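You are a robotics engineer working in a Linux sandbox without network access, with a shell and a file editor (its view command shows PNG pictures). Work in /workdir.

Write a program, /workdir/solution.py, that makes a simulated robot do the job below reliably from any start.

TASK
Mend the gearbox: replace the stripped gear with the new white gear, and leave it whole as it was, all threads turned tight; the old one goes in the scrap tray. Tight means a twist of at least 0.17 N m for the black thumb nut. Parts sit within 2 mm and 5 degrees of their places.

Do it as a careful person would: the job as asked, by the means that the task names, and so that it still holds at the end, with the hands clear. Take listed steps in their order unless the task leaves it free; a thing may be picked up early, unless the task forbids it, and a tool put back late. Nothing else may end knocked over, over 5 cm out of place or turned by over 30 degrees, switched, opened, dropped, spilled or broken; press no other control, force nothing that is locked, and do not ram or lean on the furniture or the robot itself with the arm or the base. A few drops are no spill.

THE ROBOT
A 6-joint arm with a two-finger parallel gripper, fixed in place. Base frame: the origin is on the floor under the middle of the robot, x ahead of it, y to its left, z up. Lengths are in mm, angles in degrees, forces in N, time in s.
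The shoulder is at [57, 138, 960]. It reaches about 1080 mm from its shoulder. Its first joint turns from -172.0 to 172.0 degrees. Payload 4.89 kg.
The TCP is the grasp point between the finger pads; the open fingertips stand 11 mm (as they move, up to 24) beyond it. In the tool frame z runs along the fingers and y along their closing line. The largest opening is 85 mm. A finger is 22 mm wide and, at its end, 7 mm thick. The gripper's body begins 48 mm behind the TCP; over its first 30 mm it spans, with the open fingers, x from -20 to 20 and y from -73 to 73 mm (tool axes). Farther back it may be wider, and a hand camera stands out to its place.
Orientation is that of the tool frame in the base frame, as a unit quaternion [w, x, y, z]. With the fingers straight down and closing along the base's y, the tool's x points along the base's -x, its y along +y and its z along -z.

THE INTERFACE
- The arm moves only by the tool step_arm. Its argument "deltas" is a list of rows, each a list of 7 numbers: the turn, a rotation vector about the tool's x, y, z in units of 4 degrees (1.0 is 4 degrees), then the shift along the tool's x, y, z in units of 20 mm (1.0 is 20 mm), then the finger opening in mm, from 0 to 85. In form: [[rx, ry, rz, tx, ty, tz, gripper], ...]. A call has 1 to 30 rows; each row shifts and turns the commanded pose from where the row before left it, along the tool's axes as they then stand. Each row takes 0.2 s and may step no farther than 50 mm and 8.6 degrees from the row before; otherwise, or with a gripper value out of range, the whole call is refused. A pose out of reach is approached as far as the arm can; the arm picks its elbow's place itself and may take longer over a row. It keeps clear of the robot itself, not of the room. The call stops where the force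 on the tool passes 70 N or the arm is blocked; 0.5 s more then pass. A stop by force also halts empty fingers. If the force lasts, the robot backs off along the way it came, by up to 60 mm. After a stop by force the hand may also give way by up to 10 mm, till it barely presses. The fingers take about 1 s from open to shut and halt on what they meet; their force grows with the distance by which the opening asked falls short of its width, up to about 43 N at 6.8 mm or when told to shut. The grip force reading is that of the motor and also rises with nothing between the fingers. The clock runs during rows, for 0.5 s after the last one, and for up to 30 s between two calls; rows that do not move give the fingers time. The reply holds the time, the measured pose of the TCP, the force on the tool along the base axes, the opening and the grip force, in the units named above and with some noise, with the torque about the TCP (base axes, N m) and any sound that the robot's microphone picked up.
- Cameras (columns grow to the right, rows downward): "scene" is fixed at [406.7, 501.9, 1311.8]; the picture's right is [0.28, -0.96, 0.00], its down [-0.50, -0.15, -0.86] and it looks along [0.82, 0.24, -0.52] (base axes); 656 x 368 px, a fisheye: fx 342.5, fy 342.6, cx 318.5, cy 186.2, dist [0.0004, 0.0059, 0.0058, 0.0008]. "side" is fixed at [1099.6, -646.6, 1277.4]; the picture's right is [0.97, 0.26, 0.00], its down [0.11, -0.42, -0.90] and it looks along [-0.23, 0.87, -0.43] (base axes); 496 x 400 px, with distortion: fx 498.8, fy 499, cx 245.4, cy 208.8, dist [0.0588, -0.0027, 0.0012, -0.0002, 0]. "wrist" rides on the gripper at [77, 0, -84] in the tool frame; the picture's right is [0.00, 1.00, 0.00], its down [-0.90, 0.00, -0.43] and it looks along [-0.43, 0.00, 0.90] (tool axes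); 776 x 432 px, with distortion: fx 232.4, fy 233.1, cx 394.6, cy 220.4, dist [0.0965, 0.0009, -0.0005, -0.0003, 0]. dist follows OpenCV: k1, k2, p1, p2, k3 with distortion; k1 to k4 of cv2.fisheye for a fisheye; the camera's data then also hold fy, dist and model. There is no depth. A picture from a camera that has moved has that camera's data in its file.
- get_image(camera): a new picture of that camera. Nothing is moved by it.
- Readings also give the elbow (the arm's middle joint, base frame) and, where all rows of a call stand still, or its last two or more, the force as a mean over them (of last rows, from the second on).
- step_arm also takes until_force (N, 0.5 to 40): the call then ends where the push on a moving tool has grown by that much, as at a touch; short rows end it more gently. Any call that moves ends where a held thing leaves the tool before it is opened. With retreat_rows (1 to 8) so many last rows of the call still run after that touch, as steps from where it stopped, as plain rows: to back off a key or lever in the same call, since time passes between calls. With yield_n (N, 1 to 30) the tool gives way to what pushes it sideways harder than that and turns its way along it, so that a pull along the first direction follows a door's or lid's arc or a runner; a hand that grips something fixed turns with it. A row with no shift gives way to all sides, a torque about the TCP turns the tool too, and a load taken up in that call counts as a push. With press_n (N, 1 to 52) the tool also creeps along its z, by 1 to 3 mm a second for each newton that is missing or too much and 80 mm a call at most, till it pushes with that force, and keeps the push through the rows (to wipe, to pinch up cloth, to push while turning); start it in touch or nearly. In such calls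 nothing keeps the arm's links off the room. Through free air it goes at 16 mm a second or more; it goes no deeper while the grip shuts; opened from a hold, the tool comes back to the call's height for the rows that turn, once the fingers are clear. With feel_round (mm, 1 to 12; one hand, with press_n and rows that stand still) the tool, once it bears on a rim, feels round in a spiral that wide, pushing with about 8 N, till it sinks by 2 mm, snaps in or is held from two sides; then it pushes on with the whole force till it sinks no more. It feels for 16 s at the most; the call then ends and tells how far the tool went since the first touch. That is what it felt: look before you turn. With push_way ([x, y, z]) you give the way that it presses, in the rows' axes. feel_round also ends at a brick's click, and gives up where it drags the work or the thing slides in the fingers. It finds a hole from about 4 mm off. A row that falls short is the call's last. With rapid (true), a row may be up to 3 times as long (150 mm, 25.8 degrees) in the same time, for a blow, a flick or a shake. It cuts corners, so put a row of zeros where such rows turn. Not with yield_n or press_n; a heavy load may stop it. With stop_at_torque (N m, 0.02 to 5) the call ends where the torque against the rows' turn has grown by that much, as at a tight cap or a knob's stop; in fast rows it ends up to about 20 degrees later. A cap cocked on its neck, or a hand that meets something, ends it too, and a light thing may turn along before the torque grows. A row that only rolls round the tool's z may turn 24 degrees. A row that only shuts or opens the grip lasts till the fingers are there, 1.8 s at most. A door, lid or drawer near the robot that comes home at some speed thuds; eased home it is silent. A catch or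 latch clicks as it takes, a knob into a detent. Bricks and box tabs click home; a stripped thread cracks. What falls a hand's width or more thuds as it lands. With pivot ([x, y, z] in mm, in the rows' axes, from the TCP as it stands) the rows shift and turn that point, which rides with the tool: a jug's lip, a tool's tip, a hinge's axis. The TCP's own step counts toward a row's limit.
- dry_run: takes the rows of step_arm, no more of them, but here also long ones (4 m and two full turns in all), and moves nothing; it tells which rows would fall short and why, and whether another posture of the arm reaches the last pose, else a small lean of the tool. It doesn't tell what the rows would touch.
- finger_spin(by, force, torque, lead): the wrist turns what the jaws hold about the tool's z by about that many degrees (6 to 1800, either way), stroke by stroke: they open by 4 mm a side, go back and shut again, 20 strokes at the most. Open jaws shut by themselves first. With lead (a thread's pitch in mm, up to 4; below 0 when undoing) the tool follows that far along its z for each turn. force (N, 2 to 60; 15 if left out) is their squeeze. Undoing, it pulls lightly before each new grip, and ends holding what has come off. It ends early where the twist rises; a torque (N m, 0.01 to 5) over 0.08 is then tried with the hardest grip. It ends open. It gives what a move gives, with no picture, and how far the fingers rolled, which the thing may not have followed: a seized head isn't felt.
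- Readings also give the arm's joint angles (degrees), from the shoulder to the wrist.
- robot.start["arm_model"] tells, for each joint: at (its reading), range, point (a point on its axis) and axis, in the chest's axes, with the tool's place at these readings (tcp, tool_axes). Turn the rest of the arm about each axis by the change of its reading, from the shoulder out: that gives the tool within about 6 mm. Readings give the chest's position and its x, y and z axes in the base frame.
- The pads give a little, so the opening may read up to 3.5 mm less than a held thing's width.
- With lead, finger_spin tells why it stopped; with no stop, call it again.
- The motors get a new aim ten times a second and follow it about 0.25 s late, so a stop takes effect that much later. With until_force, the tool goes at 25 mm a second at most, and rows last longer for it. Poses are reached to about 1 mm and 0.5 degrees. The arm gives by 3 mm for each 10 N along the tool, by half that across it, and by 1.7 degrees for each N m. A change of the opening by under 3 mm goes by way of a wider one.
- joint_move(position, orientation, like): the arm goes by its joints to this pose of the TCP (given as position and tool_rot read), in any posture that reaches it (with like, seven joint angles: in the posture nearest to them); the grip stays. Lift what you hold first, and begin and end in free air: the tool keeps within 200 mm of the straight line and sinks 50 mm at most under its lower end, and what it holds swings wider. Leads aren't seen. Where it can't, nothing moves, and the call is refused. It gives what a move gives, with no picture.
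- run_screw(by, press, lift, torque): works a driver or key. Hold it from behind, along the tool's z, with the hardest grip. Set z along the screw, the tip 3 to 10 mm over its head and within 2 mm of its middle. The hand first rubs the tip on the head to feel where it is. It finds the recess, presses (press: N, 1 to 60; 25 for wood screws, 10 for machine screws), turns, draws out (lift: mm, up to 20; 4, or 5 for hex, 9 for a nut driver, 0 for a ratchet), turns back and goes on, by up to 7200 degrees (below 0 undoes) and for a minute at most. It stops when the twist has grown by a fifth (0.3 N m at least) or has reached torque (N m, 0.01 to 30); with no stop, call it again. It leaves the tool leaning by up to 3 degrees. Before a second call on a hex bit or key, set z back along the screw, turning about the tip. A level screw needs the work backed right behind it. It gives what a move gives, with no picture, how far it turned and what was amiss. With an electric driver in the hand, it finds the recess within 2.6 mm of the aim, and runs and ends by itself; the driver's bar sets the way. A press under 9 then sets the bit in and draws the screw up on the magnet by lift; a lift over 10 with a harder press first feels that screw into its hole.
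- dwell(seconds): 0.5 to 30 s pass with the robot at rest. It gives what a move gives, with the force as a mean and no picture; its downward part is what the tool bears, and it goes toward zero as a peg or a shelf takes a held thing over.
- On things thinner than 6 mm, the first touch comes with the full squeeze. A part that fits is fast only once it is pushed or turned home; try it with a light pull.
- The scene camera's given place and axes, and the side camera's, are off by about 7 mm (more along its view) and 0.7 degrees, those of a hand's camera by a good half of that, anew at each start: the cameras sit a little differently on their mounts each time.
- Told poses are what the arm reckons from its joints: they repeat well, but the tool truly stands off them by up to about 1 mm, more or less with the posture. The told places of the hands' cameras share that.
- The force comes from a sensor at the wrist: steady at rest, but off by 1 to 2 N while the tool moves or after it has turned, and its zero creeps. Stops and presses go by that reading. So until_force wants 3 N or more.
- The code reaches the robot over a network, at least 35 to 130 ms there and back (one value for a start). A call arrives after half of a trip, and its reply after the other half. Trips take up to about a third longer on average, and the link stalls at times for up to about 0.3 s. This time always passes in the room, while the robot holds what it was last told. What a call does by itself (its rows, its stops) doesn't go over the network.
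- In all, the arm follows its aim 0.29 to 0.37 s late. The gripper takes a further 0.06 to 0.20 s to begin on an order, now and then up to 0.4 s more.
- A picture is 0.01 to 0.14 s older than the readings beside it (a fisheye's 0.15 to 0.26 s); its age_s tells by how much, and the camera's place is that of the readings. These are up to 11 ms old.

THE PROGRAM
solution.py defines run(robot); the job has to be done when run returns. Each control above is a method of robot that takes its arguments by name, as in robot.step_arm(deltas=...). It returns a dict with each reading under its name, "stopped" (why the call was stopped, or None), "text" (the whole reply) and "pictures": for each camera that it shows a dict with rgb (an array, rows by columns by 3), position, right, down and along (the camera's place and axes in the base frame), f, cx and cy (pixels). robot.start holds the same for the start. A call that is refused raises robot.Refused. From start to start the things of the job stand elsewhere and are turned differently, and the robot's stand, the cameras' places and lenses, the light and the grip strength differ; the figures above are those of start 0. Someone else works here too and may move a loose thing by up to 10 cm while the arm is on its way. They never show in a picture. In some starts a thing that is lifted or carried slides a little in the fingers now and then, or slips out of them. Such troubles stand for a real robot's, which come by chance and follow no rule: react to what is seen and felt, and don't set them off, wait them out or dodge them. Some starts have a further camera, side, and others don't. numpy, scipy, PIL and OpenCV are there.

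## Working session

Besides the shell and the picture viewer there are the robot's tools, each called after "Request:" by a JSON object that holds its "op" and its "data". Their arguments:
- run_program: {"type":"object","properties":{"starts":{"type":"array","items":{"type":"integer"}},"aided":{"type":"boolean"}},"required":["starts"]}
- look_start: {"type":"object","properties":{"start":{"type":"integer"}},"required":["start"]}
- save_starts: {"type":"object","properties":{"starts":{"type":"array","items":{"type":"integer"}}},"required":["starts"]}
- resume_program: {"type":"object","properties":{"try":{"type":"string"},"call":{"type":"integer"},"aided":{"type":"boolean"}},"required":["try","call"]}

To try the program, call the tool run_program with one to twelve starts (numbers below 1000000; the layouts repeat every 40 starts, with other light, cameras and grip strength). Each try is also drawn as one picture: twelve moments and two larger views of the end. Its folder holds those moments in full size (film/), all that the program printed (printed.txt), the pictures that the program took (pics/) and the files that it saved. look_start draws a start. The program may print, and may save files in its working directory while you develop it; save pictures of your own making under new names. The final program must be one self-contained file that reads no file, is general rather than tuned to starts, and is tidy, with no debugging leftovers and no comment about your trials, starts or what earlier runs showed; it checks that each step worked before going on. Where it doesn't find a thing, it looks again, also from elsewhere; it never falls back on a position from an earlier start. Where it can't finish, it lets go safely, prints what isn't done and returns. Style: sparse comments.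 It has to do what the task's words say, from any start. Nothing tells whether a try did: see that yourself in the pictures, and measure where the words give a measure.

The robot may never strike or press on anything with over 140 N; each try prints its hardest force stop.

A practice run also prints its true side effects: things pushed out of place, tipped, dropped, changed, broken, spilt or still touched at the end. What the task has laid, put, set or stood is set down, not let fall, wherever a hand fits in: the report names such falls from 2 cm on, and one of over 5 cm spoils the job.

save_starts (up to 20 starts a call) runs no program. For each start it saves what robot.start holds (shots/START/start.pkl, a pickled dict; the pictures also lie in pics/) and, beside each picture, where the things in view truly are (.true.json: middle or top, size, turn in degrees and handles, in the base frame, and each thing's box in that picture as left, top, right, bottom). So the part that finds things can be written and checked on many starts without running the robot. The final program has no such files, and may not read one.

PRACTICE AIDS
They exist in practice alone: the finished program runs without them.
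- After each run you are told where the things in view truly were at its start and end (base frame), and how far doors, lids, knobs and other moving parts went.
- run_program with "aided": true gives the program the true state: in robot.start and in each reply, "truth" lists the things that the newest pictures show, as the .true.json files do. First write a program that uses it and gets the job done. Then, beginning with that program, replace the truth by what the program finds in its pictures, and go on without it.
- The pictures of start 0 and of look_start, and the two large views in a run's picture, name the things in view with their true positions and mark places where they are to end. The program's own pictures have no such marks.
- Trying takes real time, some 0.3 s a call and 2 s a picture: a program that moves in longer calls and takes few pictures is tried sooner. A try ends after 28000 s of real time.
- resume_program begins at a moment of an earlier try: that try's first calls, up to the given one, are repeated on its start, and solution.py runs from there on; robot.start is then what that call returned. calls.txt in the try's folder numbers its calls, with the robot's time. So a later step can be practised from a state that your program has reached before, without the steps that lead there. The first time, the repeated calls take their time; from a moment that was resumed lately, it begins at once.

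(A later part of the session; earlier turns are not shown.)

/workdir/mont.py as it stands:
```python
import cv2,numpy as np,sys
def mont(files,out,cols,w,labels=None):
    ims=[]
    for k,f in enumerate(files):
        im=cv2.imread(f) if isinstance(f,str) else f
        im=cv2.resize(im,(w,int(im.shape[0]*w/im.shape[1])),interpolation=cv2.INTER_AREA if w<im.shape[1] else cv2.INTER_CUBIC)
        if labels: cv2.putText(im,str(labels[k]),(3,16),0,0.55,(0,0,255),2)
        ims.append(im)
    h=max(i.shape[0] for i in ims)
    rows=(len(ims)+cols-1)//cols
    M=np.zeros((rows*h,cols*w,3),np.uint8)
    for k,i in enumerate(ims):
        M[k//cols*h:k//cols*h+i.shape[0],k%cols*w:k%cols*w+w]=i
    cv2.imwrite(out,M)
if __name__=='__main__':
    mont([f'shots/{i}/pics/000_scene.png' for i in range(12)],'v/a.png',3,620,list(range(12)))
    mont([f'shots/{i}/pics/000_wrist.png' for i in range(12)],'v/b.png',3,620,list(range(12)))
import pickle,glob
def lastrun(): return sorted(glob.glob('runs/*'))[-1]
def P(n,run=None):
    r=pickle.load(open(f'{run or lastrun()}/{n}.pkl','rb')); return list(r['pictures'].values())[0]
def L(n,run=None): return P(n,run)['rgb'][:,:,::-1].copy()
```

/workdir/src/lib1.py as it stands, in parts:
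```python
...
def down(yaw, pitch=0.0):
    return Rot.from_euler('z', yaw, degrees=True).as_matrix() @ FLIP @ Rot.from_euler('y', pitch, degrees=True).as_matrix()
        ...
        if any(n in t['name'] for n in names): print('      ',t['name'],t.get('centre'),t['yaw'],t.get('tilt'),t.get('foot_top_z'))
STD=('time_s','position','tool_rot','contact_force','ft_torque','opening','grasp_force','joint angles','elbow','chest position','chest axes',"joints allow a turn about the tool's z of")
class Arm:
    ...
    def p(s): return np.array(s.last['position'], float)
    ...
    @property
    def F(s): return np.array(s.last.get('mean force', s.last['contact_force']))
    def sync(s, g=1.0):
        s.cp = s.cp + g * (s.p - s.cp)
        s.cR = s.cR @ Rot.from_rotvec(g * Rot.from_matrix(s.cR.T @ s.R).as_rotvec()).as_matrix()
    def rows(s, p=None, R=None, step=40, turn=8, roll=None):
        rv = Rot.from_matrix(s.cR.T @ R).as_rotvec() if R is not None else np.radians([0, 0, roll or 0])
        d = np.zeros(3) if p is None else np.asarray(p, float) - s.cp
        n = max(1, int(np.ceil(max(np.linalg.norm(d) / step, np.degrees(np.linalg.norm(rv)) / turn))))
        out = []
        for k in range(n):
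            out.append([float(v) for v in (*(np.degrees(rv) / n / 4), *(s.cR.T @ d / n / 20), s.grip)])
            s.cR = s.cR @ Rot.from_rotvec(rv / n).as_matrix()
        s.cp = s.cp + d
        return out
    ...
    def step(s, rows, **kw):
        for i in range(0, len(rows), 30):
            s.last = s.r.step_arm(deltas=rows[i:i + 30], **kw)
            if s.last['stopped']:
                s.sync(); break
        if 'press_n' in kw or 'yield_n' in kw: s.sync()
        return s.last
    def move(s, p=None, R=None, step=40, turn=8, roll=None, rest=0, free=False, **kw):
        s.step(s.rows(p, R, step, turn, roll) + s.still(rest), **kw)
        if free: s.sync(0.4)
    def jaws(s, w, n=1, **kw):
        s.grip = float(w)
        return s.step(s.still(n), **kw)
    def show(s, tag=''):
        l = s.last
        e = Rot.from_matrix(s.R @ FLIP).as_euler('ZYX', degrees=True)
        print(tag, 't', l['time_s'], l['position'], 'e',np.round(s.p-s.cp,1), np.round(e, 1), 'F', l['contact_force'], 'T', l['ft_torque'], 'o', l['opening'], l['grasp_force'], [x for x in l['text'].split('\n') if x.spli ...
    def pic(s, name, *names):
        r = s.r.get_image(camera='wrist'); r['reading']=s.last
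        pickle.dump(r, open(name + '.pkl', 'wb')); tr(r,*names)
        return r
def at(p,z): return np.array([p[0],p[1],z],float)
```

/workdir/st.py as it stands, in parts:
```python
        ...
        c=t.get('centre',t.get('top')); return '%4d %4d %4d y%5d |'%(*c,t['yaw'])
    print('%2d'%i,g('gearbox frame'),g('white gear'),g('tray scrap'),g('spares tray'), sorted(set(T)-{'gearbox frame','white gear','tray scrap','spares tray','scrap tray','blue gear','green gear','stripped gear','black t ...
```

```bash
cd /workdir; head -52 $(ls -d runs/* | tail -1)/printed.txt | sed 's/  */ /g;s/black thumb//;s/mean force/m/;s/F \[[^]]*\]//' | grep -v '353.0'; tail -1 $(ls -d runs/* | tail -1)/calls.txt
```

```text
over t 7.6 [739.9, 515.8, 869.7] e [ 0.3 -0.4 -0.1] [-136.7 -0. -0.3]  T [0.29, 0.04, 0.04] o 35.6 0.1 
at t 9.3 [738.8, 516.6, 846.7] e [-0.4 -0.1 0.7] [-136.7 -0. -0.3]  T [0.25, 0.0, 0.05] o 35.6 0.1 ['m: [-0.15, -2.72, 0.34]']
grip0 t 11.1 [738.8, 516.6, 846.7] e [-0.4 -0.1 0.7] [-136.7 -0. -0.3]  T [0.23, -0.03, 0.05] o 24.0 34.6 ['m: [-0.06, -2.71, 0.59]']
 turned t 15.2 [739.0, 516.4, 847.5] e [-0.2 -0.3 0.8] [-1.669e+02 1.000e-01 -2.000e-01]  T [-0.25, -0.01, -0.06] o 24.0 34.7 ['m: [-0.24, 2.45, -3.14]']
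  nut [739.0, 517.0, 827.0] -104.0 0 [821.0, 834.0]
grip1 t 21.9 [739.3, 516.7, 848.4] e [ 0.1 -0. 1.6] [-1.367e+02 -1.000e-01 -0.000e+00]  T [0.25, -0.03, 0.02] o 24.0 34.1 ['m: [-0.75, -2.11, -0.07]']
 turned t 26.0 [739.3, 516.8, 848.9] e [0.1 0.1 1.4] [-1.669e+02 -1.000e-01 -0.000e+00]  T [-0.3, 0.02, -0.06] o 24.0 41.7 ['m: [0.09, 3.13, -0.48]']
  nut [739.0, 517.0, 828.0] -134.0 0 [821.0, 834.0]
grip2 t 33.0 [739.3, 516.9, 849.1] e [0.1 0.2 1.6] [-1.37e+02 1.00e-01 0.00e+00]  T [0.25, 0.04, 0.03] o 24.0 34.9 ['m: [-0.79, -2.06, 0.0]']
 turned t 37.2 [739.3, 516.6, 850.1] e [ 0.1 -0.1 1.9] [-1.669e+02 1.000e-01 0.000e+00]  T [-0.28, -0.01, -0.08] o 24.0 34.7 ['m: [-0.26, 2.92, -3.27]']
  nut [739.0, 517.0, 829.0] -164.0 0 [822.0, 835.0]
grip3 t 44.3 [739.5, 516.6, 850.7] e [ 0.3 -0.1 2.5] [-136.8 -0. -0.3]  T [0.29, -0.01, 0.04] o 24.0 41.9 ['m: [-0.48, -2.69, 0.39]']
 turned t 48.5 [739.2, 516.7, 851.3] e [ 0. -0. 2.3] [-166.9 0.3 -0.2]  T [-0.29, -0.05, -0.07] o 24.0 42.1 ['m: [-0.44, 2.6, -2.09]']
 pull t 50.0 [739.2, 516.7, 851.4] e [ 0. -0. 0.9] [-1.669e+02 1.000e-01 -2.000e-01]  T [-0.29, -0.06, -0.07] o 24.0 42.1 ['m: [-0.43, 2.63, -4.65]']
  nut [739.0, 517.0, 829.0] 166.0 0 [823.0, 836.0]
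grip4 t 58.1 [739.3, 516.8, 852.1] e [0.1 0.1 3.1] [-1.368e+02 1.000e-01 -2.000e-01]  T [0.33, 0.02, 0.05] o 24.0 34.3 ['m: [-0.72, -2.17, 0.45]']
 turned t 62.2 [739.3, 516.8, 852.8] e [0.1 0.1 3. ] [-1.669e+02 1.000e-01 -2.000e-01]  T [-0.28, -0.06, -0.06] o 24.0 34.3 ['m: [-0.19, 2.97, -3.22]']
 pull t 63.7 [739.3, 516.8, 852.8] e [0.1 0.1 1.5] [-1.669e+02 1.000e-01 -2.000e-01]  T [-0.3, -0.05, -0.06] o 24.0 34.3 ['m: [-0.63, 2.96, -5.67]']
  nut [739.0, 517.0, 830.0] 136.0 0 [824.0, 837.0]
grip5 t 71.4 [739.1, 516.4, 854.0] e [-0.1 -0.3 4.2] [-1.368e+02 1.000e-01 -1.000e-01]  T [0.31, 0.0, 0.04] o 24.0 34.2 ['m: [0.17, -3.04, 0.02]']
 turned t 75.6 [738.9, 516.7, 854.6] e [-0.3 -0. 4.1] [-1.668e+02 1.000e-01 -2.000e-01]  T [-0.23, -0.04, -0.07] o 24.0 34.4 ['m: [-0.32, 2.05, -0.36]']
 pull t 77.1 [738.9, 516.7, 854.6] e [-0.3 -0. 2.6] [-166.9 0. -0.2]  T [-0.22, -0.06, -0.07] o 24.0 34.2 ['m: [-0.04, 2.48, -4.87]']
  nut [739.0, 517.0, 831.0] 106.0 0 [824.0, 837.0]
grip6 t 85.3 [738.9, 516.5, 854.6] e [-0.3 -0.2 4.1] [-1.368e+02 0.000e+00 -1.000e-01]  T [0.29, -0.09, 0.03] o 24.0 42.2 ['m: [-0.51, -2.86, 0.14]']
 turned t 89.5 [738.7, 516.4, 855.9] e [-0.5 -0.3 4.6] [-1.668e+02 0.000e+00 -1.000e-01]  T [-0.24, -0.06, -0.06] o 24.0 42.1 ['m: [-0.73, 2.47, -0.47]']
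 pull t 91.0 [738.7, 516.6, 857.6] e [-0.5 -0.1 4.9] [-166.8 0. 0. ]  T [-0.23, -0.04, -0.08] o 24.0 42.0 ['m: [-0.04, 2.6, -0.41]']
 gearbox frame [762.0, 435.0, 788.0] -74.0 0 [750.0, 826.0]
  nut [738.0, 516.0, 854.0] -102.0 0 [848.0, 861.0]
  nut [786.0, 354.0, 826.0] -74.0 0 [820.0, 833.0]
low t 99.3 [639.7, 480.1, 785.6] e [-0.3 0.1 3.6] [16. -0.2 -0.1]  T [-0.02, -0.07, -0.01] o 24.0 41.7 ['m: [0.03, 0.31, 0.02]']
set t 101.6 [639.9, 480.3, 780.4] e [0. 0. 0.] [16. -0.2 -0.1]  T [-0.03, 0.04, 0.02] o 24.0 42.0 ["stopped in row 9: the force on the tool changed by as much as was asked; the commanded pose now lies on the row's line, as far along as the tool got"]
 t 103.0 [639.9, 480.3, 780.4] e [0. 0. 0.] [16. -0.2 -0.1]  T [-0.05, 0.06, 0.01] o 39.6 0.0 ['m: [0.27, 0.32, -0.07]']
  nut [639.0, 480.0, 756.0] -102.0 0 [750.0, 763.0]
  nut [786.0, 354.0, 826.0] -74.0 0 [820.0, 833.0]
at t 112.0 [786.1, 353.1, 845.6] e [ 0.1 -0.2 -0.4] [-1.487e+02 1.000e-01 0.000e+00]  T [0.27, 0.07, 0.06] o 36.0 0.1 ['m: [0.46, -3.01, 0.07]']
grip0 t 114.0 [786.0, 353.3, 845.7] e [-0. 0. -0.3] [-1.487e+02 1.000e-01 -1.000e-01]  T [0.41, 0.07, 0.05] o 23.2 41.5 ['m: [0.27, -2.73, 0.31]']
 turned t 119.0 [786.6, 353.3, 846.4] e [ 0.6 0. -0.4] [-1.79e+02 1.00e-01 1.00e-01]  T [-0.22, 0.02, -0.03] o 23.2 41.9 ['m: [-0.14, 1.75, -1.92]']
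grip1 t 126.7 [786.7, 353.2, 847.4] e [ 0.7 -0.1 0.6] [-1.488e+02 0.000e+00 -1.000e-01]  T [0.26, 0.02, 0.03] o 23.2 41.5 ['m: [0.91, -3.96, -0.18]']
grip2 t 137.6 [786.0, 352.9, 848.4] e [-0. -0.4 0.9] [-148.9 0. 0. ]  T [0.16, 0.02, 0.04] o 23.2 41.6 ['m: [0.79, -3.51, -0.23]']
grip3 t 148.7 [786.3, 353.1, 849.9] e [ 0.3 -0.2 1.6] [-1.49e+02 -1.00e-01 -1.00e-01]  T [0.33, 0.06, 0.04] o 23.2 42.0 ['m: [0.48, -3.41, -0.2]']
 turned t 152.8 [786.3, 352.7, 850.9] e [ 0.3 -0.6 1.9] [-1.787e+02 1.000e-01 -1.000e-01]  T [-0.26, 0.07, -0.07] o 23.2 42.1 ['m: [0.84, 2.99, -3.43]']
 pull t 154.3 [786.3, 352.7, 850.9] e [ 0.3 -0.6 0.4] [-1.787e+02 1.000e-01 -1.000e-01]  T [-0.28, 0.06, -0.07] o 23.2 41.4 ['m: [0.59, 2.71, -6.02]']
124 242.9 s get_image
```

```bash
cd /workdir; grep ' 194.9 ' runs/008_start0/calls.txt; python3 - <<'E'
s=open('src/lib1.py').read()
s=s.replace("""        for k in range(n):
            out.append([float(v) for v in (*(np.degrees(rv) / n / 4), *(s.cR.T @ d / n / 20), s.grip)])""","""        d = np.round(d, 1)
        for e in np.diff(np.round(np.outer(np.arange(n + 1) / n, d), 1), axis=0):
            out.append([float(v) for v in (*(np.degrees(rv) / n / 4), *(s.cR.T @ e / 20), s.grip)])""")
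s=s.replace("if s.last['stopped']:\n","if s.last['stopped'] or 'out of reach' in s.last['text']:\n")
s=s.replace("np.round(e, 1), 'F', l['contact_force'], 'T', l['ft_torque']","'%.1f %.1f %.1f'%tuple(e), 'F', list(map(float,s.F)), 'Tz', l['ft_torque'][2]").replace("STD=('time_s',","STD=('mean force','time_s',")
open('src/lib1.py','w').write(s)
E
cat src/lib1.py > solution.py; cat >> solution.py <<'E'
def run(robot):
    a = Arm(robot); a.grip=15
    c = np.array([762.5, 434.9, 0.]); yaw = -74; H=yaw+90
    u = np.array([np.cos(np.radians(yaw)), np.sin(np.radians(yaw)), 0]); n=np.array([-u[1],u[0],0])
    a.move(a.cp+[0,0,20],step=5); a.move(roll=165,turn=23.9,rest=2); a.sync(); a.move(a.cp,down(H),free=True)
    def park(name,p,z,w,key):
        a.move(at(p,880),down(H),free=True); a.move(at(p,z+6),down(H),step=25,rest=3,free=True); a.show('low'); a.pic(name+'_low')
        a.move(at(p,z-6),step=1,until_force=3); a.show('set'); a.jaws(w); a.pic(name+'_set',key)
        a.move(at(p,810),down(H),free=True); a.pic(name+'_810'); a.move(at(np.r_[p[:2],0]+50*n,860),down(H),free=True); a.pic(name+'_860'); a.move(at(p,880),down(H),free=True)
    def take(name,p,z,w,key):
        a.grip=w; a.move(at(p,870),down(H),free=True,rest=1); a.pic(name+'_over'); a.move(at(p,z),down(H),step=10,rest=3); a.show(name+' at'); a.pic(name+'_at')
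        a.jaws(0,3); a.show('grip'); a.pic(name+'_grip',key,'frame')
        for d in (2,5,10,20):
            a.move(a.cp+[0,0,d],step=3,rest=3); a.show(' lift')
        a.move(at(p,880),step=10,rest=3); a.show(' up'); a.pic(name+'_up',key,'frame')
    park('nutB',[660,420],779,40,'nut')
    a.grip=85
    a.move(at(c,880),free=True); a.pic('nonuts'); a.move(at(c+70*n,860),free=True); a.pic('nonuts_top')
    take('cover',c,843,45,'cover'); park('cover',c+85*n-30*u,776,45,'cover')
    a.grip=85; a.move(at(c+70*n,840),free=True); a.pic('nocover_top')
    take('green',c+46*u,834.5,30,'green'); park('green',[850,625],781.5,30,'green')
    take('blue',c+11.2*u,834.5,30,'blue'); park('blue',[775,610],789.5,30,'blue')
    a.grip=85; a.move(at(c+70*n,840),free=True); a.pic('old_top')
    take('old',c-23.6*u,829,30,'stripped'); park('old',[899,287],796,30,'stripped')
    a.grip=85; a.move(at(c+70*n,880),free=True); a.move(at(c+70*n,830),free=True); a.pic('empty_top'); a.move(at(c,880),free=True); a.pic('empty','frame')
    a.move(c - n * 60 + [0, 0, 880], down(yaw + 90, -25))
    a.move(c - n * 30 + [0, 0, 835], down(yaw + 90, -50)); a.pic('empty_side')
    a.move(c - n * 30 -60*u + [0, 0, 840], down(yaw + 90, -50)); a.pic('empty_side2')
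    a.move(c - n * 60 + [0, 0, 880], down(yaw + 90, -25)); a.move(at(c,880),down(H))
E
```

```text
93 194.9 s step_arm
```

Request:
{"op": "resume_program", "data": {"try": "008_start0", "call": 93, "aided": true}}

```text
start 0: the program ran to its end; ended at 368 s after 128 calls; force stops 0; side effects: none; picture: runs/009_start0/film.png
truly, at the start (base frame, mm): gearbox frame middle [763.0, 435.0, 788.0], turned -74.0 degrees; gearbox cover middle [763.0, 435.0, 824.0], turned -74.0 degrees; white gear middle [633.0, 661.0, 768.0], turned -3.0 degrees; blue gear middle [766.0, 424.0, 805.0], turned -74.0 degrees; green gear middle [775.0, 391.0, 809.0], turned -74.0 degrees; black thumb nut middle [739.0, 517.0, 826.0], turned -74.0 degrees; black thumb nut middle [786.0, 353.0, 826.0], turned -74.0 degrees; stripped gear middle [758.0, 458.0, 801.0], turned -74.0 degrees; tray scrap top [899.0, 287.0, 754.0], turned -52.0 degrees
truly, at the end (base frame, mm): gearbox frame middle [762.0, 435.0, 788.0], turned -74.0 degrees; gearbox cover middle [762.0, 435.0, 824.0], turned -74.0 degrees; white gear middle [633.0, 661.0, 768.0], turned -3.0 degrees; blue gear middle [765.0, 424.0, 805.0], turned -74.0 degrees; green gear middle [775.0, 391.0, 809.0], turned -74.0 degrees; black thumb nut middle [639.0, 480.0, 756.0], turned -102.0 degrees; black thumb nut middle [660.0, 420.0, 756.0], turned -90.0 degrees; stripped gear middle [758.0, 458.0, 801.0], turned -74.0 degrees; tray scrap top [899.0, 287.0, 754.0], turned -52.0 degrees; scrap tray middle [899.0, 287.0, 760.0], turned -52.0 degrees; white queen middle [946.0, 604.0, 772.0], turned -33.0 degrees; white knight middle [924.0, 625.0, 770.0], turned 59.0 degrees; white bishop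 middle [935.0, 615.0, 771.0], turned -16.0 degrees; white king middle [957.0, 593.0, 773.0], turned -45.0 degrees; white rook middle [913.0, 636.0, 770.0], turned -16.0 degrees; white bishop middle [968.0, 582.0, 771.0], turned -19.0 degrees
truly, parts that move: far chessboard half turns from 180 (shut) to 0 (open) degrees: -0 at the start, -0 to -0 on the way, -0 at the end; carton lid turns from 0 (shut) to 150 (open) degrees: -0 at the start, -0 to -0 on the way, -0 at the end; clock lever turns from -4 (shut) to 4 (open) degrees: 3.5 at the start, 3.5 to 3.5 on the way, 3.5 at the end
.2, 425.1, 852.1] e [ 4.6  0.9 10.6] 15.8 -1.6 0.1 F [9.52, 1.33, 17.82] Tz -0.03 o 0.0 5.7 
 lift t 292.1 [767.6, 424.5, 854.3] e [2.  0.3 2.8] 15.9 -0.6 0.0 F [4.77, 0.14, 4.28] Tz -0.04 o 0.0 5.7 
 lift t 293.5 [765.9, 424.3, 858.3] e [0. 0. 0.] 15.9 -0.1 0.1 F [0.2, 1.0, 0.0] Tz -0.01 o 0.0 30.4 ['stopped in row 5: the held thing left the tool; the commanded pose is now the measured one']
 up t 295.4 [765.8, 424.2, 879.7] e [ 0.2  0.1 -0.3] 15.9 -0.1 0.1 F [0.45, 0.4, -0.34] Tz -0.02 o 0.0 34.8 
       gearbox frame [762.0, 435.0, 788.0] -74.0 0 [750.0, 826.0]
       blue gear [765.0, 424.0, 805.0] -74.0 0 [795.0, 816.0]
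low t 298.4 [770.4, 579.4, 858.2] e [0. 0. 0.] 15.9 -0.4 0.1 F [0.4, 0.7, -0.2] Tz -0.01 o 0.0 34.9 ['out of reach, approached as far as the arm can: row 2 (row 2: joint 3 at its end (1 is at the shoulder); short by 23.0 mm and 0.0 degrees)']
set t 317.2 [768.4, 606.6, 785.7] e [-6.6 -3.4  2.2] 15.9 -1.9 0.7 F [0.2, 0.1, 0.0] Tz -0.01 o 0.0 34.3 
       blue gear [765.0, 424.0, 805.0] -74.0 0 [795.0, 816.0]
old at t 328.1 [759.6, 458.2, 851.3] e [ 3.6  0.6 22.3] 16.0 -1.5 0.1 F [0.69, 0.0, 37.2] Tz 0.05 o 31.6 6.5 
grip t 334.3 [761.4, 458.3, 851.3] e [ 5.4  0.7 22.3] 16.1 -1.9 0.2 F [3.66, -0.51, 38.1] Tz 0.0 o 1.6 7.4 
       gearbox frame [762.0, 435.0, 788.0] -74.0 0 [750.0, 826.0]
       stripped gear [758.0, 458.0, 801.0] -74.0 0 [787.0, 816.0]
 lift t 335.9 [761.4, 458.3, 851.4] e [ 5.4  0.7 20.4] 16.1 -1.9 0.3 F [3.86, 0.85, 34.53] Tz 0.0 o 1.6 7.2 
 lift t 337.7 [761.2, 458.1, 851.6] e [ 5.2  0.5 15.6] 16.1 -1.5 0.2 F [5.37, 1.33, 25.76] Tz 0.0 o 0.0 5.0 
 lift t 339.8 [760.0, 457.8, 852.6] e [4.  0.2 6.6] 16.1 -1.0 0.2 F [7.87, 2.36, 10.42] Tz 0.0 o 0.0 2.1 
 lift t 341.6 [756.0, 457.9, 858.4] e [0. 0. 0.] 16.2 0.1 0.1 F [0.2, 0.4, -0.4] Tz 0.0 o 0.0 24.5 ['stopped in row 7: the held thing left the tool; the commanded pose is now the measured one']
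 up t 343.6 [756.6, 456.9, 880.0] e [ 0.6 -0.7  0. ] 16.2 -0.0 0.2 F [-0.03, 0.1, -0.39] Tz -0.01 o 0.0 34.3 
       gearbox frame [762.0, 435.0, 788.0] -74.0 0 [750.0, 826.0]
       stripped gear [758.0, 458.0, 801.0] -74.0 0 [787.0, 816.0]
low t 347.7 [899.1, 286.6, 801.8] e [ 0.1 -0.2 -0.1] 16.2 -0.0 0.2 F [0.43, 0.41, -0.2] Tz 0.01 o 0.0 34.5 
set t 350.9 [898.8, 286.5, 790.2] e [-0.2 -0.5  0.2] 16.2 -0.0 0.2 F [-0.2, -0.2, 0.1] Tz 0.0 o 0.0 34.9 
       stripped gear [758.0, 458.0, 801.0] -74.0 0 [787.0, 816.0]
       gearbox frame [762.0, 435.0, 788.0] -74.0 0 [750.0, 826.0]
```

```bash
cd /workdir; head -44 $(ls -d runs/* | tail -1)/printed.txt | sed 's/  */ /g;s/black thumb//' | cut -c1-150; python3 - <<'E'
from mont import *
mont([L(n)[60:400,130:660] for n in ('cover_grip','cover_up','cover_860','nocover_top','green_at','green_up','green_860','blue_up','old_top','old_up','empty_top','empty_side')],'v/a.png',3,600)
E
```

```text
low t 203.6 [660.7, 420.3, 785.2] e [0.4 0.2 0.1] 15.7 0.1 -0.1 F [0.9, 0.21, -0.62] Tz 0.01 o 23.2 41.7 
set t 206.2 [660.4, 420.2, 779.6] e [0. 0. 0.] 15.7 0.1 -0.1 F [0.0, 0.3, 0.7] Tz -0.01 o 23.2 41.7 ["stopped in row 10: the force on the tool changed
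  nut [639.0, 480.0, 756.0] -102.0 0 [750.0, 763.0]
  nut [660.0, 420.0, 756.0] -90.0 0 [750.0, 763.0]
cover at t 216.9 [762.6, 435.2, 849.4] e [0.1 0.3 6.4] 16.1 -0.1 0.2 F [-2.54, -0.99, 13.21] Tz 0.05 o 46.0 2.0 
grip t 223.1 [762.6, 434.8, 844.3] e [ 0.1 -0.1 1.3] 16.1 0.0 0.0 F [-1.3, -0.73, 6.26] Tz -0.02 o 0.0 7.3 
 gearbox frame [762.0, 435.0, 788.0] -74.0 0 [750.0, 826.0]
 gearbox cover [762.0, 435.0, 824.0] -74.0 0 [817.0, 831.0]
 lift t 224.7 [762.6, 434.8, 844.4] e [ 0.1 -0.1 -0.6] 16.1 0.0 0.0 F [0.13, -0.2, 1.11] Tz 0.0 o 0.0 8.1 
 lift t 226.4 [762.6, 434.5, 849.7] e [ 0.1 -0.4 -0.3] 16.1 0.0 0.0 F [-0.2, -0.22, -0.72] Tz -0.02 o 0.0 7.1 
 lift t 228.0 [762.8, 434.9, 858.4] e [0. 0. 0.] 16.1 0.0 0.0 F [-0.27, 0.08, -0.71] Tz -0.02 o 0.0 28.3 ['stopped in row 6: the held thing left the t
 lift t 230.8 [762.8, 434.6, 878.0] e [ 0. -0.3 -0.4] 16.1 0.0 0.0 F [-0.07, -0.1, -0.71] Tz -0.04 o 0.0 34.3 
 up t 232.3 [762.7, 434.6, 879.7] e [ 0.2 -0.3 -0.3] 16.1 0.0 0.0 F [-0.04, -0.14, -0.73] Tz -0.04 o 0.0 34.2 
 gearbox frame [762.0, 435.0, 788.0] -74.0 0 [750.0, 826.0]
 gearbox cover [762.0, 435.0, 824.0] -74.0 0 [817.0, 831.0]
low t 236.3 [835.9, 487.5, 781.8] e [ 0. 0.2 -0.1] 16.1 0.0 0.0 F [-0.05, -0.02, -0.35] Tz 0.0 o 0.0 34.5 
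set t 239.2 [836.0, 487.7, 774.7] e [0. 0. 0.] 16.1 0.0 0.0 F [0.4, 0.0, 0.7] Tz 0.01 o 0.0 34.6 ["stopped in row 11: the force on the tool changed by
 gearbox cover [762.0, 435.0, 824.0] -74.0 0 [817.0, 831.0]
green at t 250.6 [775.4, 391.0, 843.4] e [0.2 0.3 8.9] 16.2 -0.4 0.3 F [-5.71, 2.79, 19.98] Tz 0.01 o 30.4 2.2 
grip t 256.8 [775.6, 391.0, 845.0] e [ 0.4 0.3 10.5] 16.1 -0.1 0.1 F [-4.66, -1.02, 20.17] Tz 0.0 o 0.0 16.4 
 gearbox frame [762.0, 435.0, 788.0] -74.0 0 [750.0, 826.0]
 green gear [775.0, 391.0, 809.0] -74.0 0 [803.0, 816.0]
 lift t 258.4 [775.6, 391.0, 845.0] e [0.4 0.3 8.5] 16.1 -0.0 0.1 F [-3.94, -1.32, 17.38] Tz -0.01 o 0.0 16.7 
 lift t 260.1 [775.6, 391.0, 845.1] e [0.4 0.3 3.6] 16.1 0.1 0.1 F [-1.75, -0.27, 8.32] Tz 0.01 o 0.0 16.9 
 lift t 262.2 [775.2, 390.7, 851.4] e [ 0. 0. -0.1] 16.1 0.1 0.2 F [-0.08, 0.53, -0.7] Tz -0.01 o 0.0 17.2 
 lift t 265.2 [775.3, 390.6, 871.7] e [0. 0. 0.] 16.1 0.1 0.1 F [-0.58, 2.48, -1.33] Tz -0.01 o 0.0 0.1 ['stopped in row 10: the held thing left the t
 up t 266.7 [775.3, 390.5, 879.4] e [ 0.1 -0.2 -0.6] 16.1 0.1 0.1 F [-0.07, 0.14, -0.59] Tz -0.01 o 0.0 0.0 
 gearbox frame [762.0, 435.0, 788.0] -74.0 0 [750.0, 826.0]
 green gear [775.0, 391.0, 809.0] -74.0 0 [803.0, 816.0]
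low t 269.3 [813.7, 514.6, 877.4] e [0. 0. 0.] 16.1 -0.4 0.1 F [-0.2, -0.3, -0.1] Tz 0.01 o 0.0 0.1 ['out of reach, approached as far as the arm can: 
set t 272.1 [814.0, 520.1, 870.7] e [0. 0. 0.] 16.1 -0.7 0.2 F [0.4, 0.3, 0.1] Tz 0.0 o 0.0 0.1 ['out of reach, approached as far as the arm can: row 
 green gear [775.0, 391.0, 809.0] -74.0 0 [803.0, 816.0]
blue at t 280.4 [768.5, 426.0, 852.0] e [ 2.9 1.8 17.5] 16.1 -1.5 -0.1 F [2.05, 1.6, 28.67] Tz 0.01 o 31.2 4.3 
grip t 286.6 [770.6, 425.1, 851.6] e [ 5. 0.9 17.1] 15.8 -1.8 0.1 F [6.2, 0.26, 28.36] Tz -0.01 o 0.0 6.1 
 gearbox frame [762.0, 435.0, 788.0] -74.0 0 [750.0, 826.0]
 blue gear [765.0, 424.0, 805.0] -74.0 0 [795.0, 816.0]
 lift t 288.2 [770.6, 425.1, 851.7] e [ 5. 0.9 15.2] 15.8 -1.8 0.1 F [7.39, 0.51, 24.63] Tz -0.01 o 0.0 6.0 
 lift t 289.9 [770.2, 425.1, 852.1] e [ 4.6 0.9 10.6] 15.8 -1.6 0.1 F [9.52, 1.33, 17.82] Tz -0.03 o 0.0 5.7 
 lift t 292.1 [767.6, 424.5, 854.3] e [2. 0.3 2.8] 15.9 -0.6 0.0 F [4.77, 0.14, 4.28] Tz -0.04 o 0.0 5.7 
 lift t 293.5 [765.9, 424.3, 858.3] e [0. 0. 0.] 15.9 -0.1 0.1 F [0.2, 1.0, 0.0] Tz -0.01 o 0.0 30.4 ['stopped in row 5: the held thing left the tool;
 up t 295.4 [765.8, 424.2, 879.7] e [ 0.2 0.1 -0.3] 15.9 -0.1 0.1 F [0.45, 0.4, -0.34] Tz -0.02 o 0.0 34.8 
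 gearbox frame [762.0, 435.0, 788.0] -74.0 0 [750.0, 826.0]
 blue gear [765.0, 424.0, 805.0] -74.0 0 [795.0, 816.0]
low t 298.4 [770.4, 579.4, 858.2] e [0. 0. 0.] 15.9 -0.4 0.1 F [0.4, 0.7, -0.2] Tz -0.01 o 0.0 34.9 ['out of reach, approached as far as the arm can: 
```

View /workdir/v/a.png

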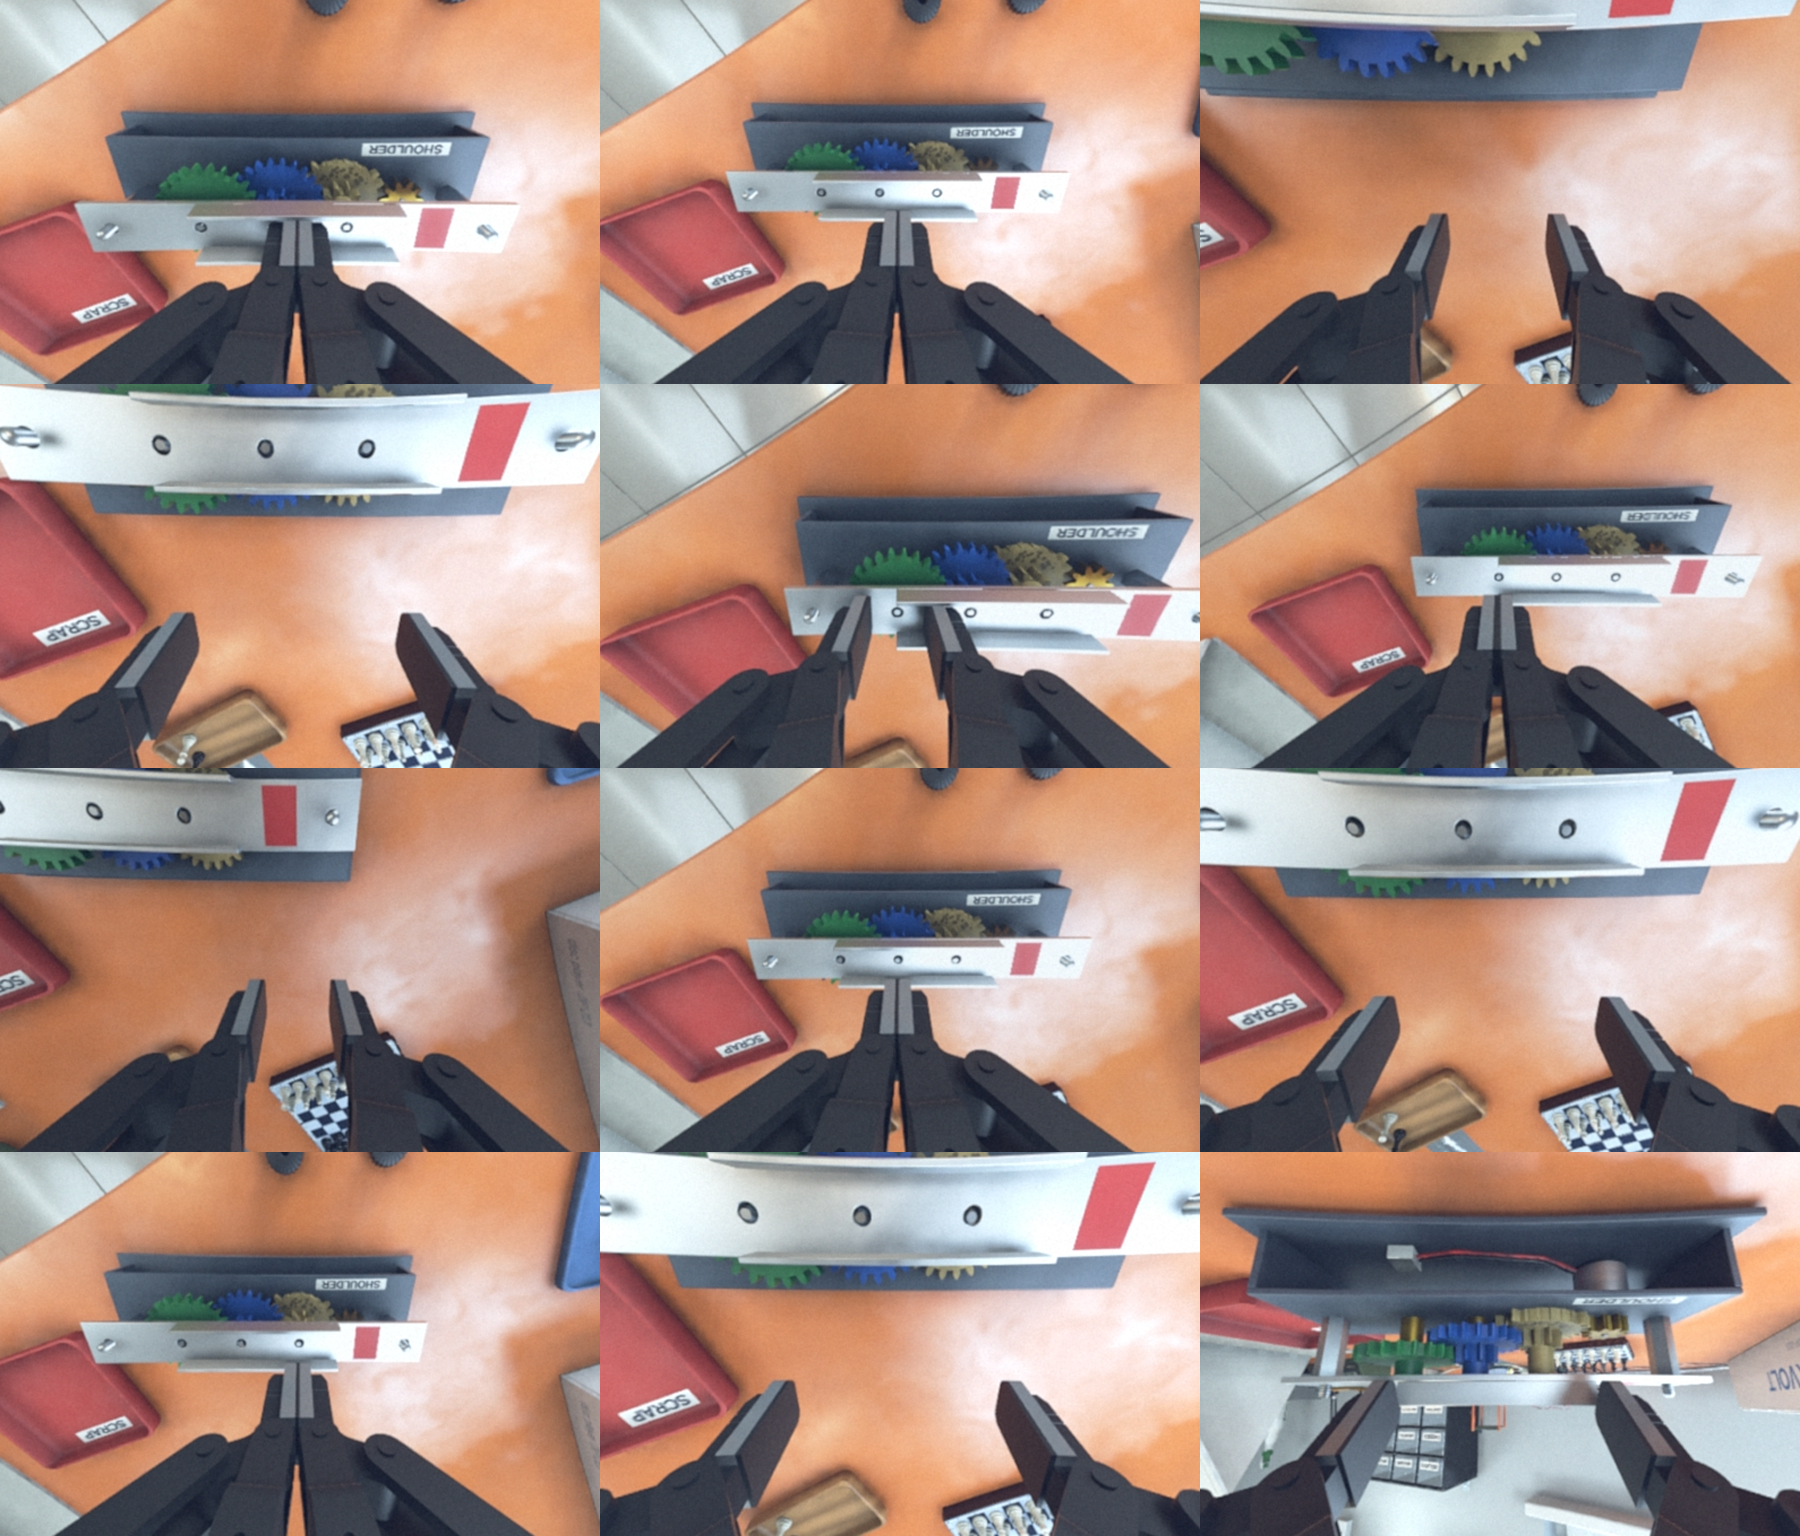

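```bash
cd /workdir
python3 - <<'E'
s=open('solution.py').read()
s=s.replace("H=yaw+90","H=yaw").replace("+50*n,860","+40*u,850").replace("c+85*n-30*u,776,45","c+76*n,776,38").replace("[850,625]","[600,540]").replace("[775,610]","[690,590]")
s=s.replace("a.move(at(c+70*n,840),free=True)","a.move(at(c+70*n,860),down(yaw+90),free=True); a.move(at(c+70*n,835),down(yaw+90),free=True)").replace("a.move(at(c+70*n,880),free=True)","a.move(at(c+70*n,880),down(yaw+90),free=True)").replace("; a.move(at(c+70*n,860),free=True); a.pic('nonuts_top')","").replace("_top')\n","_top'); a.move(at(c+70*n,870))\n")
open('solution.py','w').write(s)
E
```

```text
(no output)
```

Request:
{"op": "resume_program", "data": {"try": "008_start0", "call": 93, "aided": true}}

```text
start 0: the program ran to its end; ended at 351 s after 128 calls; force stops 0; side effects: none; picture: runs/010_start0/film.png
truly, at the start (base frame, mm): gearbox frame middle [763.0, 435.0, 788.0], turned -74.0 degrees; gearbox cover middle [763.0, 435.0, 824.0], turned -74.0 degrees; white gear middle [633.0, 661.0, 768.0], turned -3.0 degrees; blue gear middle [766.0, 424.0, 805.0], turned -74.0 degrees; green gear middle [775.0, 391.0, 809.0], turned -74.0 degrees; black thumb nut middle [739.0, 517.0, 826.0], turned -74.0 degrees; black thumb nut middle [786.0, 353.0, 826.0], turned -74.0 degrees; stripped gear middle [758.0, 458.0, 801.0], turned -74.0 degrees; tray scrap top [899.0, 287.0, 754.0], turned -52.0 degrees
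truly, at the end (base frame, mm): gearbox frame middle [762.0, 435.0, 788.0], turned -74.0 degrees; gearbox cover middle [835.0, 456.0, 757.0], turned -74.0 degrees; white gear middle [633.0, 661.0, 768.0], turned -3.0 degrees; blue gear middle [690.0, 590.0, 760.0], turned -74.0 degrees; green gear middle [600.0, 539.0, 756.0], turned -74.0 degrees; black thumb nut middle [639.0, 480.0, 756.0], turned -102.0 degrees; black thumb nut middle [660.0, 420.0, 756.0], turned -180.0 degrees; stripped gear middle [901.0, 287.0, 768.0], turned -74.0 degrees; tray scrap top [899.0, 287.0, 754.0], turned -52.0 degrees; scrap tray middle [899.0, 287.0, 760.0], turned -52.0 degrees; white queen middle [946.0, 604.0, 772.0], turned -33.0 degrees; white knight middle [924.0, 625.0, 770.0], turned 59.0 degrees; white bishop middle [935.0, 615.0, 771.0], turned -16.0 degrees; white king middle [957.0, 593.0, 773.0], turned -45.0 degrees; white rook middle [913.0, 636.0, 770.0], turned -16.0 degrees; white bishop middle [968.0, 582.0, 771.0], turned -19.0 degrees
truly, parts that move: carton lid turns from 0 (shut) to 150 (open) degrees: -0 at the start, -0 to -0 on the way, -0 at the end; clock start and pause key slides from 0 (shut) to 2 (open) mm: -0 at the start, -0 to -0 on the way, -0 at the end; clock plus one minute key slides from 0 (shut) to 2 (open) mm: -0 at the start, -0 to -0 on the way, -0 at the end
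-0.1 F [-0.43, -0.08, -0.53] Tz -0.03 o 14.0 42.8 
 lift t 286.2 [765.3, 424.2, 851.7] e [-0.3  0.1  0.2] -74.2 0.1 -0.1 F [-0.43, -0.16, -0.88] Tz -0.03 o 14.0 42.6 
 lift t 288.9 [765.5, 424.1, 871.8] e [-0.1 -0.   0.3] -74.2 0.1 -0.1 F [-0.13, -0.03, -0.73] Tz -0.02 o 14.0 42.1 
 up t 290.5 [765.5, 424.1, 880.5] e [-0.1 -0.   0.5] -74.2 0.1 -0.1 F [-0.47, -0.23, -0.6] Tz -0.03 o 14.0 42.2 
       gearbox frame [762.0, 435.0, 788.0] -74.0 0 [750.0, 826.0]
       blue gear [765.0, 424.0, 851.0] -74.0 1 [840.0, 862.0]
low t 294.4 [689.6, 589.9, 796.0] e [-0.2 -0.1  0.3] -74.1 0.1 0.2 F [0.18, 0.02, -0.42] Tz -0.01 o 14.0 43.0 
set t 297.1 [690.2, 590.2, 789.9] e [0. 0. 0.] -74.1 0.1 0.2 F [-0.4, 0.1, 0.5] Tz 0.02 o 14.0 43.3 ["stopped in row 10: the force on the tool changed by as much as was asked; the commanded pose now lies on the row's line, as far along as the tool got"]
       blue gear [690.0, 590.0, 760.0] -74.0 0 [750.0, 771.0]
old at t 312.7 [756.3, 457.9, 828.7] e [ 0.3  0.4 -0.3] -73.9 -0.3 0.0 F [-0.27, 0.12, 0.03] Tz 0.01 o 30.4 0.1 
grip t 314.8 [756.2, 457.9, 828.8] e [ 0.2  0.4 -0.2] -73.9 -0.3 0.0 F [-0.74, 0.18, 0.34] Tz 0.01 o 14.0 42.4 
       gearbox frame [762.0, 435.0, 788.0] -74.0 0 [750.0, 826.0]
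       stripped gear [758.0, 458.0, 802.0] -74.0 0 [787.0, 816.0]
 lift t 316.4 [756.1, 457.8, 831.0] e [ 0.1  0.3 -0. ] -73.9 -0.3 0.0 F [-0.35, 0.47, -0.33] Tz 0.0 o 14.0 42.8 
 lift t 318.1 [756.1, 457.4, 835.7] e [ 0.1 -0.1 -0.3] -73.9 -0.3 0.0 F [-0.45, 0.21, -0.61] Tz -0.01 o 14.0 42.5 
 lift t 320.2 [756.1, 457.7, 846.1] e [0.1 0.2 0.1] -73.9 -0.3 0.0 F [-0.67, 0.18, -0.5] Tz -0.01 o 14.0 42.9 
 lift t 323.0 [755.8, 457.4, 866.0] e [-0.2 -0.1 -0. ] -73.9 -0.3 0.0 F [-0.23, 0.26, -0.56] Tz -0.02 o 14.0 41.8 
 up t 324.7 [755.7, 457.4, 880.0] e [-0.3 -0.1 -0. ] -73.9 -0.3 0.0 F [-0.3, 0.3, -0.67] Tz -0.02 o 14.0 43.2 
       gearbox frame [762.0, 435.0, 788.0] -74.0 0 [750.0, 826.0]
       stripped gear [758.0, 457.0, 852.0] -74.0 0 [838.0, 867.0]
low t 328.9 [899.0, 286.3, 802.3] e [-0.  -0.4  0.2] -73.9 0.2 0.0 F [-0.15, 0.23, 0.04] Tz 0.01 o 14.0 42.7 
set t 331.6 [898.7, 287.3, 796.1] e [0. 0. 0.] -73.9 0.2 0.0 F [0.0, 0.2, 0.5] Tz 0.01 o 14.0 42.4 ["stopped in row 11: the force on the tool changed by as much as was asked; the commanded pose now lies on the row's line, as far along as the tool got"]
       stripped gear [901.0, 287.0, 768.0] -74.0 0 [754.0, 783.0]
       gearbox frame [762.0, 435.0, 788.0] -74.0 0 [750.0, 826.0]
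```

```bash
cd /workdir; sed -n 5,36p $(ls -d runs/* | tail -1)/printed.txt | sed 's/  */ /g;s/black thumb//' | grep -v frame | cut -c1-120; python3 - <<'E'
from mont import *
mont([L(n)[40:380,160:630] for n in ('cover_grip','cover_up','cover_860','nocover_top','green_at','green_up','green_860','blue_up','old_top','old_up','empty_top','empty_side')],'v/a.png',4,470)
E
```

```text
cover at t 217.5 [763.3, 434.6, 843.2] e [ 0.8 -0.3 0.2] -74.0 0.1 0.2 F [-0.03, -0.04, -0.1] Tz 0.02 o 45.2 0.0 
grip t 219.5 [762.8, 434.4, 843.2] e [ 0.3 -0.5 0.2] -73.9 -0.2 0.1 F [-0.82, -0.48, -0.12] Tz 0.0 o 26.0 42.8 
 gearbox cover [763.0, 435.0, 824.0] -74.0 0 [817.0, 831.0]
 lift t 221.1 [762.7, 434.5, 845.0] e [ 0.2 -0.4 0. ] -74.0 -0.3 0.2 F [-0.34, -0.16, -1.16] Tz 0.0 o 26.0 42.9 
 lift t 222.8 [762.9, 434.4, 850.0] e [ 0.4 -0.5 0. ] -74.0 -0.3 0.2 F [-0.21, -0.2, -1.32] Tz -0.01 o 26.0 41.9 
 lift t 225.0 [763.1, 434.5, 860.3] e [ 0.6 -0.4 0.3] -74.0 -0.3 0.2 F [-0.19, -0.04, -1.42] Tz -0.01 o 26.0 42.7 
 lift t 227.8 [762.7, 434.6, 880.2] e [ 0.2 -0.3 0.2] -74.0 -0.3 0.2 F [-0.34, -0.33, -1.29] Tz -0.02 o 26.0 42.4 
 up t 229.3 [762.7, 434.6, 880.1] e [ 0.2 -0.3 0.1] -74.0 -0.3 0.2 F [-0.21, -0.27, -1.43] Tz -0.02 o 26.0 42.4 
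 gearbox cover [763.0, 435.0, 861.0] -74.0 0 [854.0, 868.0]
low t 232.6 [835.6, 455.5, 782.3] e [ 0. -0.2 0.2] -74.0 -0.3 0.2 F [0.31, 0.14, -0.79] Tz 0.0 o 26.0 43.1 
set t 235.3 [835.7, 455.7, 776.4] e [0. 0. 0.] -74.0 -0.2 0.1 F [-0.7, -0.1, -0.3] Tz -0.01 o 26.0 43.1 ["stopped in row
 gearbox cover [835.0, 456.0, 757.0] -74.0 0 [750.0, 764.0]
green at t 250.7 [775.2, 390.9, 834.9] e [0. 0.2 0.4] -74.0 0.1 -0.1 F [-0.24, -0.12, -0.17] Tz 0.01 o 30.8 0.0 
grip t 252.9 [775.2, 390.9, 834.9] e [0. 0.2 0.4] -74.0 0.1 -0.1 F [-0.35, -0.1, -0.16] Tz 0.01 o 14.0 42.9 
 green gear [775.0, 391.0, 809.0] -74.0 0 [803.0, 816.0]
 lift t 254.5 [775.3, 390.7, 836.2] e [ 0.1 0. -0.3] -74.0 0.1 -0.1 F [-0.48, -0.31, -0.54] Tz -0.01 o 14.0 43.3 
 lift t 256.3 [775.3, 390.9, 841.2] e [ 0.1 0.2 -0.3] -74.0 0.1 -0.1 F [-0.41, -0.24, -0.75] Tz -0.02 o 14.0 42.6 
 lift t 258.4 [775.2, 390.7, 851.3] e [ 0. 0. -0.2] -74.0 0.1 -0.1 F [-0.59, -0.32, -1.15] Tz -0.02 o 14.0 42.9 
 lift t 261.2 [775.7, 390.8, 871.1] e [ 0.5 0.1 -0.4] -74.0 0.1 -0.1 F [-0.18, -0.08, -0.89] Tz -0.02 o 14.0 42.1 
 up t 262.7 [775.7, 390.8, 880.3] e [0.5 0.1 0.3] -74.0 0.1 -0.1 F [-0.38, -0.19, -0.84] Tz -0.01 o 14.0 43.0 
 green gear [775.0, 391.0, 855.0] -74.0 0 [848.0, 861.0]
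low t 266.9 [599.7, 540.2, 787.6] e [-0.2 0.1 0.1] -74.0 0.1 -0.2 F [-0.08, -0.14, -0.36] Tz 0.01 o 14.0 42.9 
set t 269.5 [600.0, 539.5, 781.7] e [0. 0. 0.] -74.0 0.1 -0.1 F [-0.6, -0.2, 0.3] Tz 0.01 o 14.0 42.7 ["stopped in row 1
 green gear [600.0, 539.0, 756.0] -74.0 0 [750.0, 763.0]
blue at t 278.9 [765.4, 424.2, 834.8] e [-0.2 0.1 0.3] -74.2 0.1 -0.1 F [-0.37, -0.01, -0.16] Tz 0.0 o 29.6 0.1 
grip t 280.7 [765.4, 424.2, 834.9] e [-0.2 0.1 0.4] -74.2 0.1 -0.1 F [-0.35, -0.03, -0.08] Tz 0.0 o 14.0 43.1 
 blue gear [765.0, 424.0, 806.0] -74.0 1 [795.0, 816.0]
```

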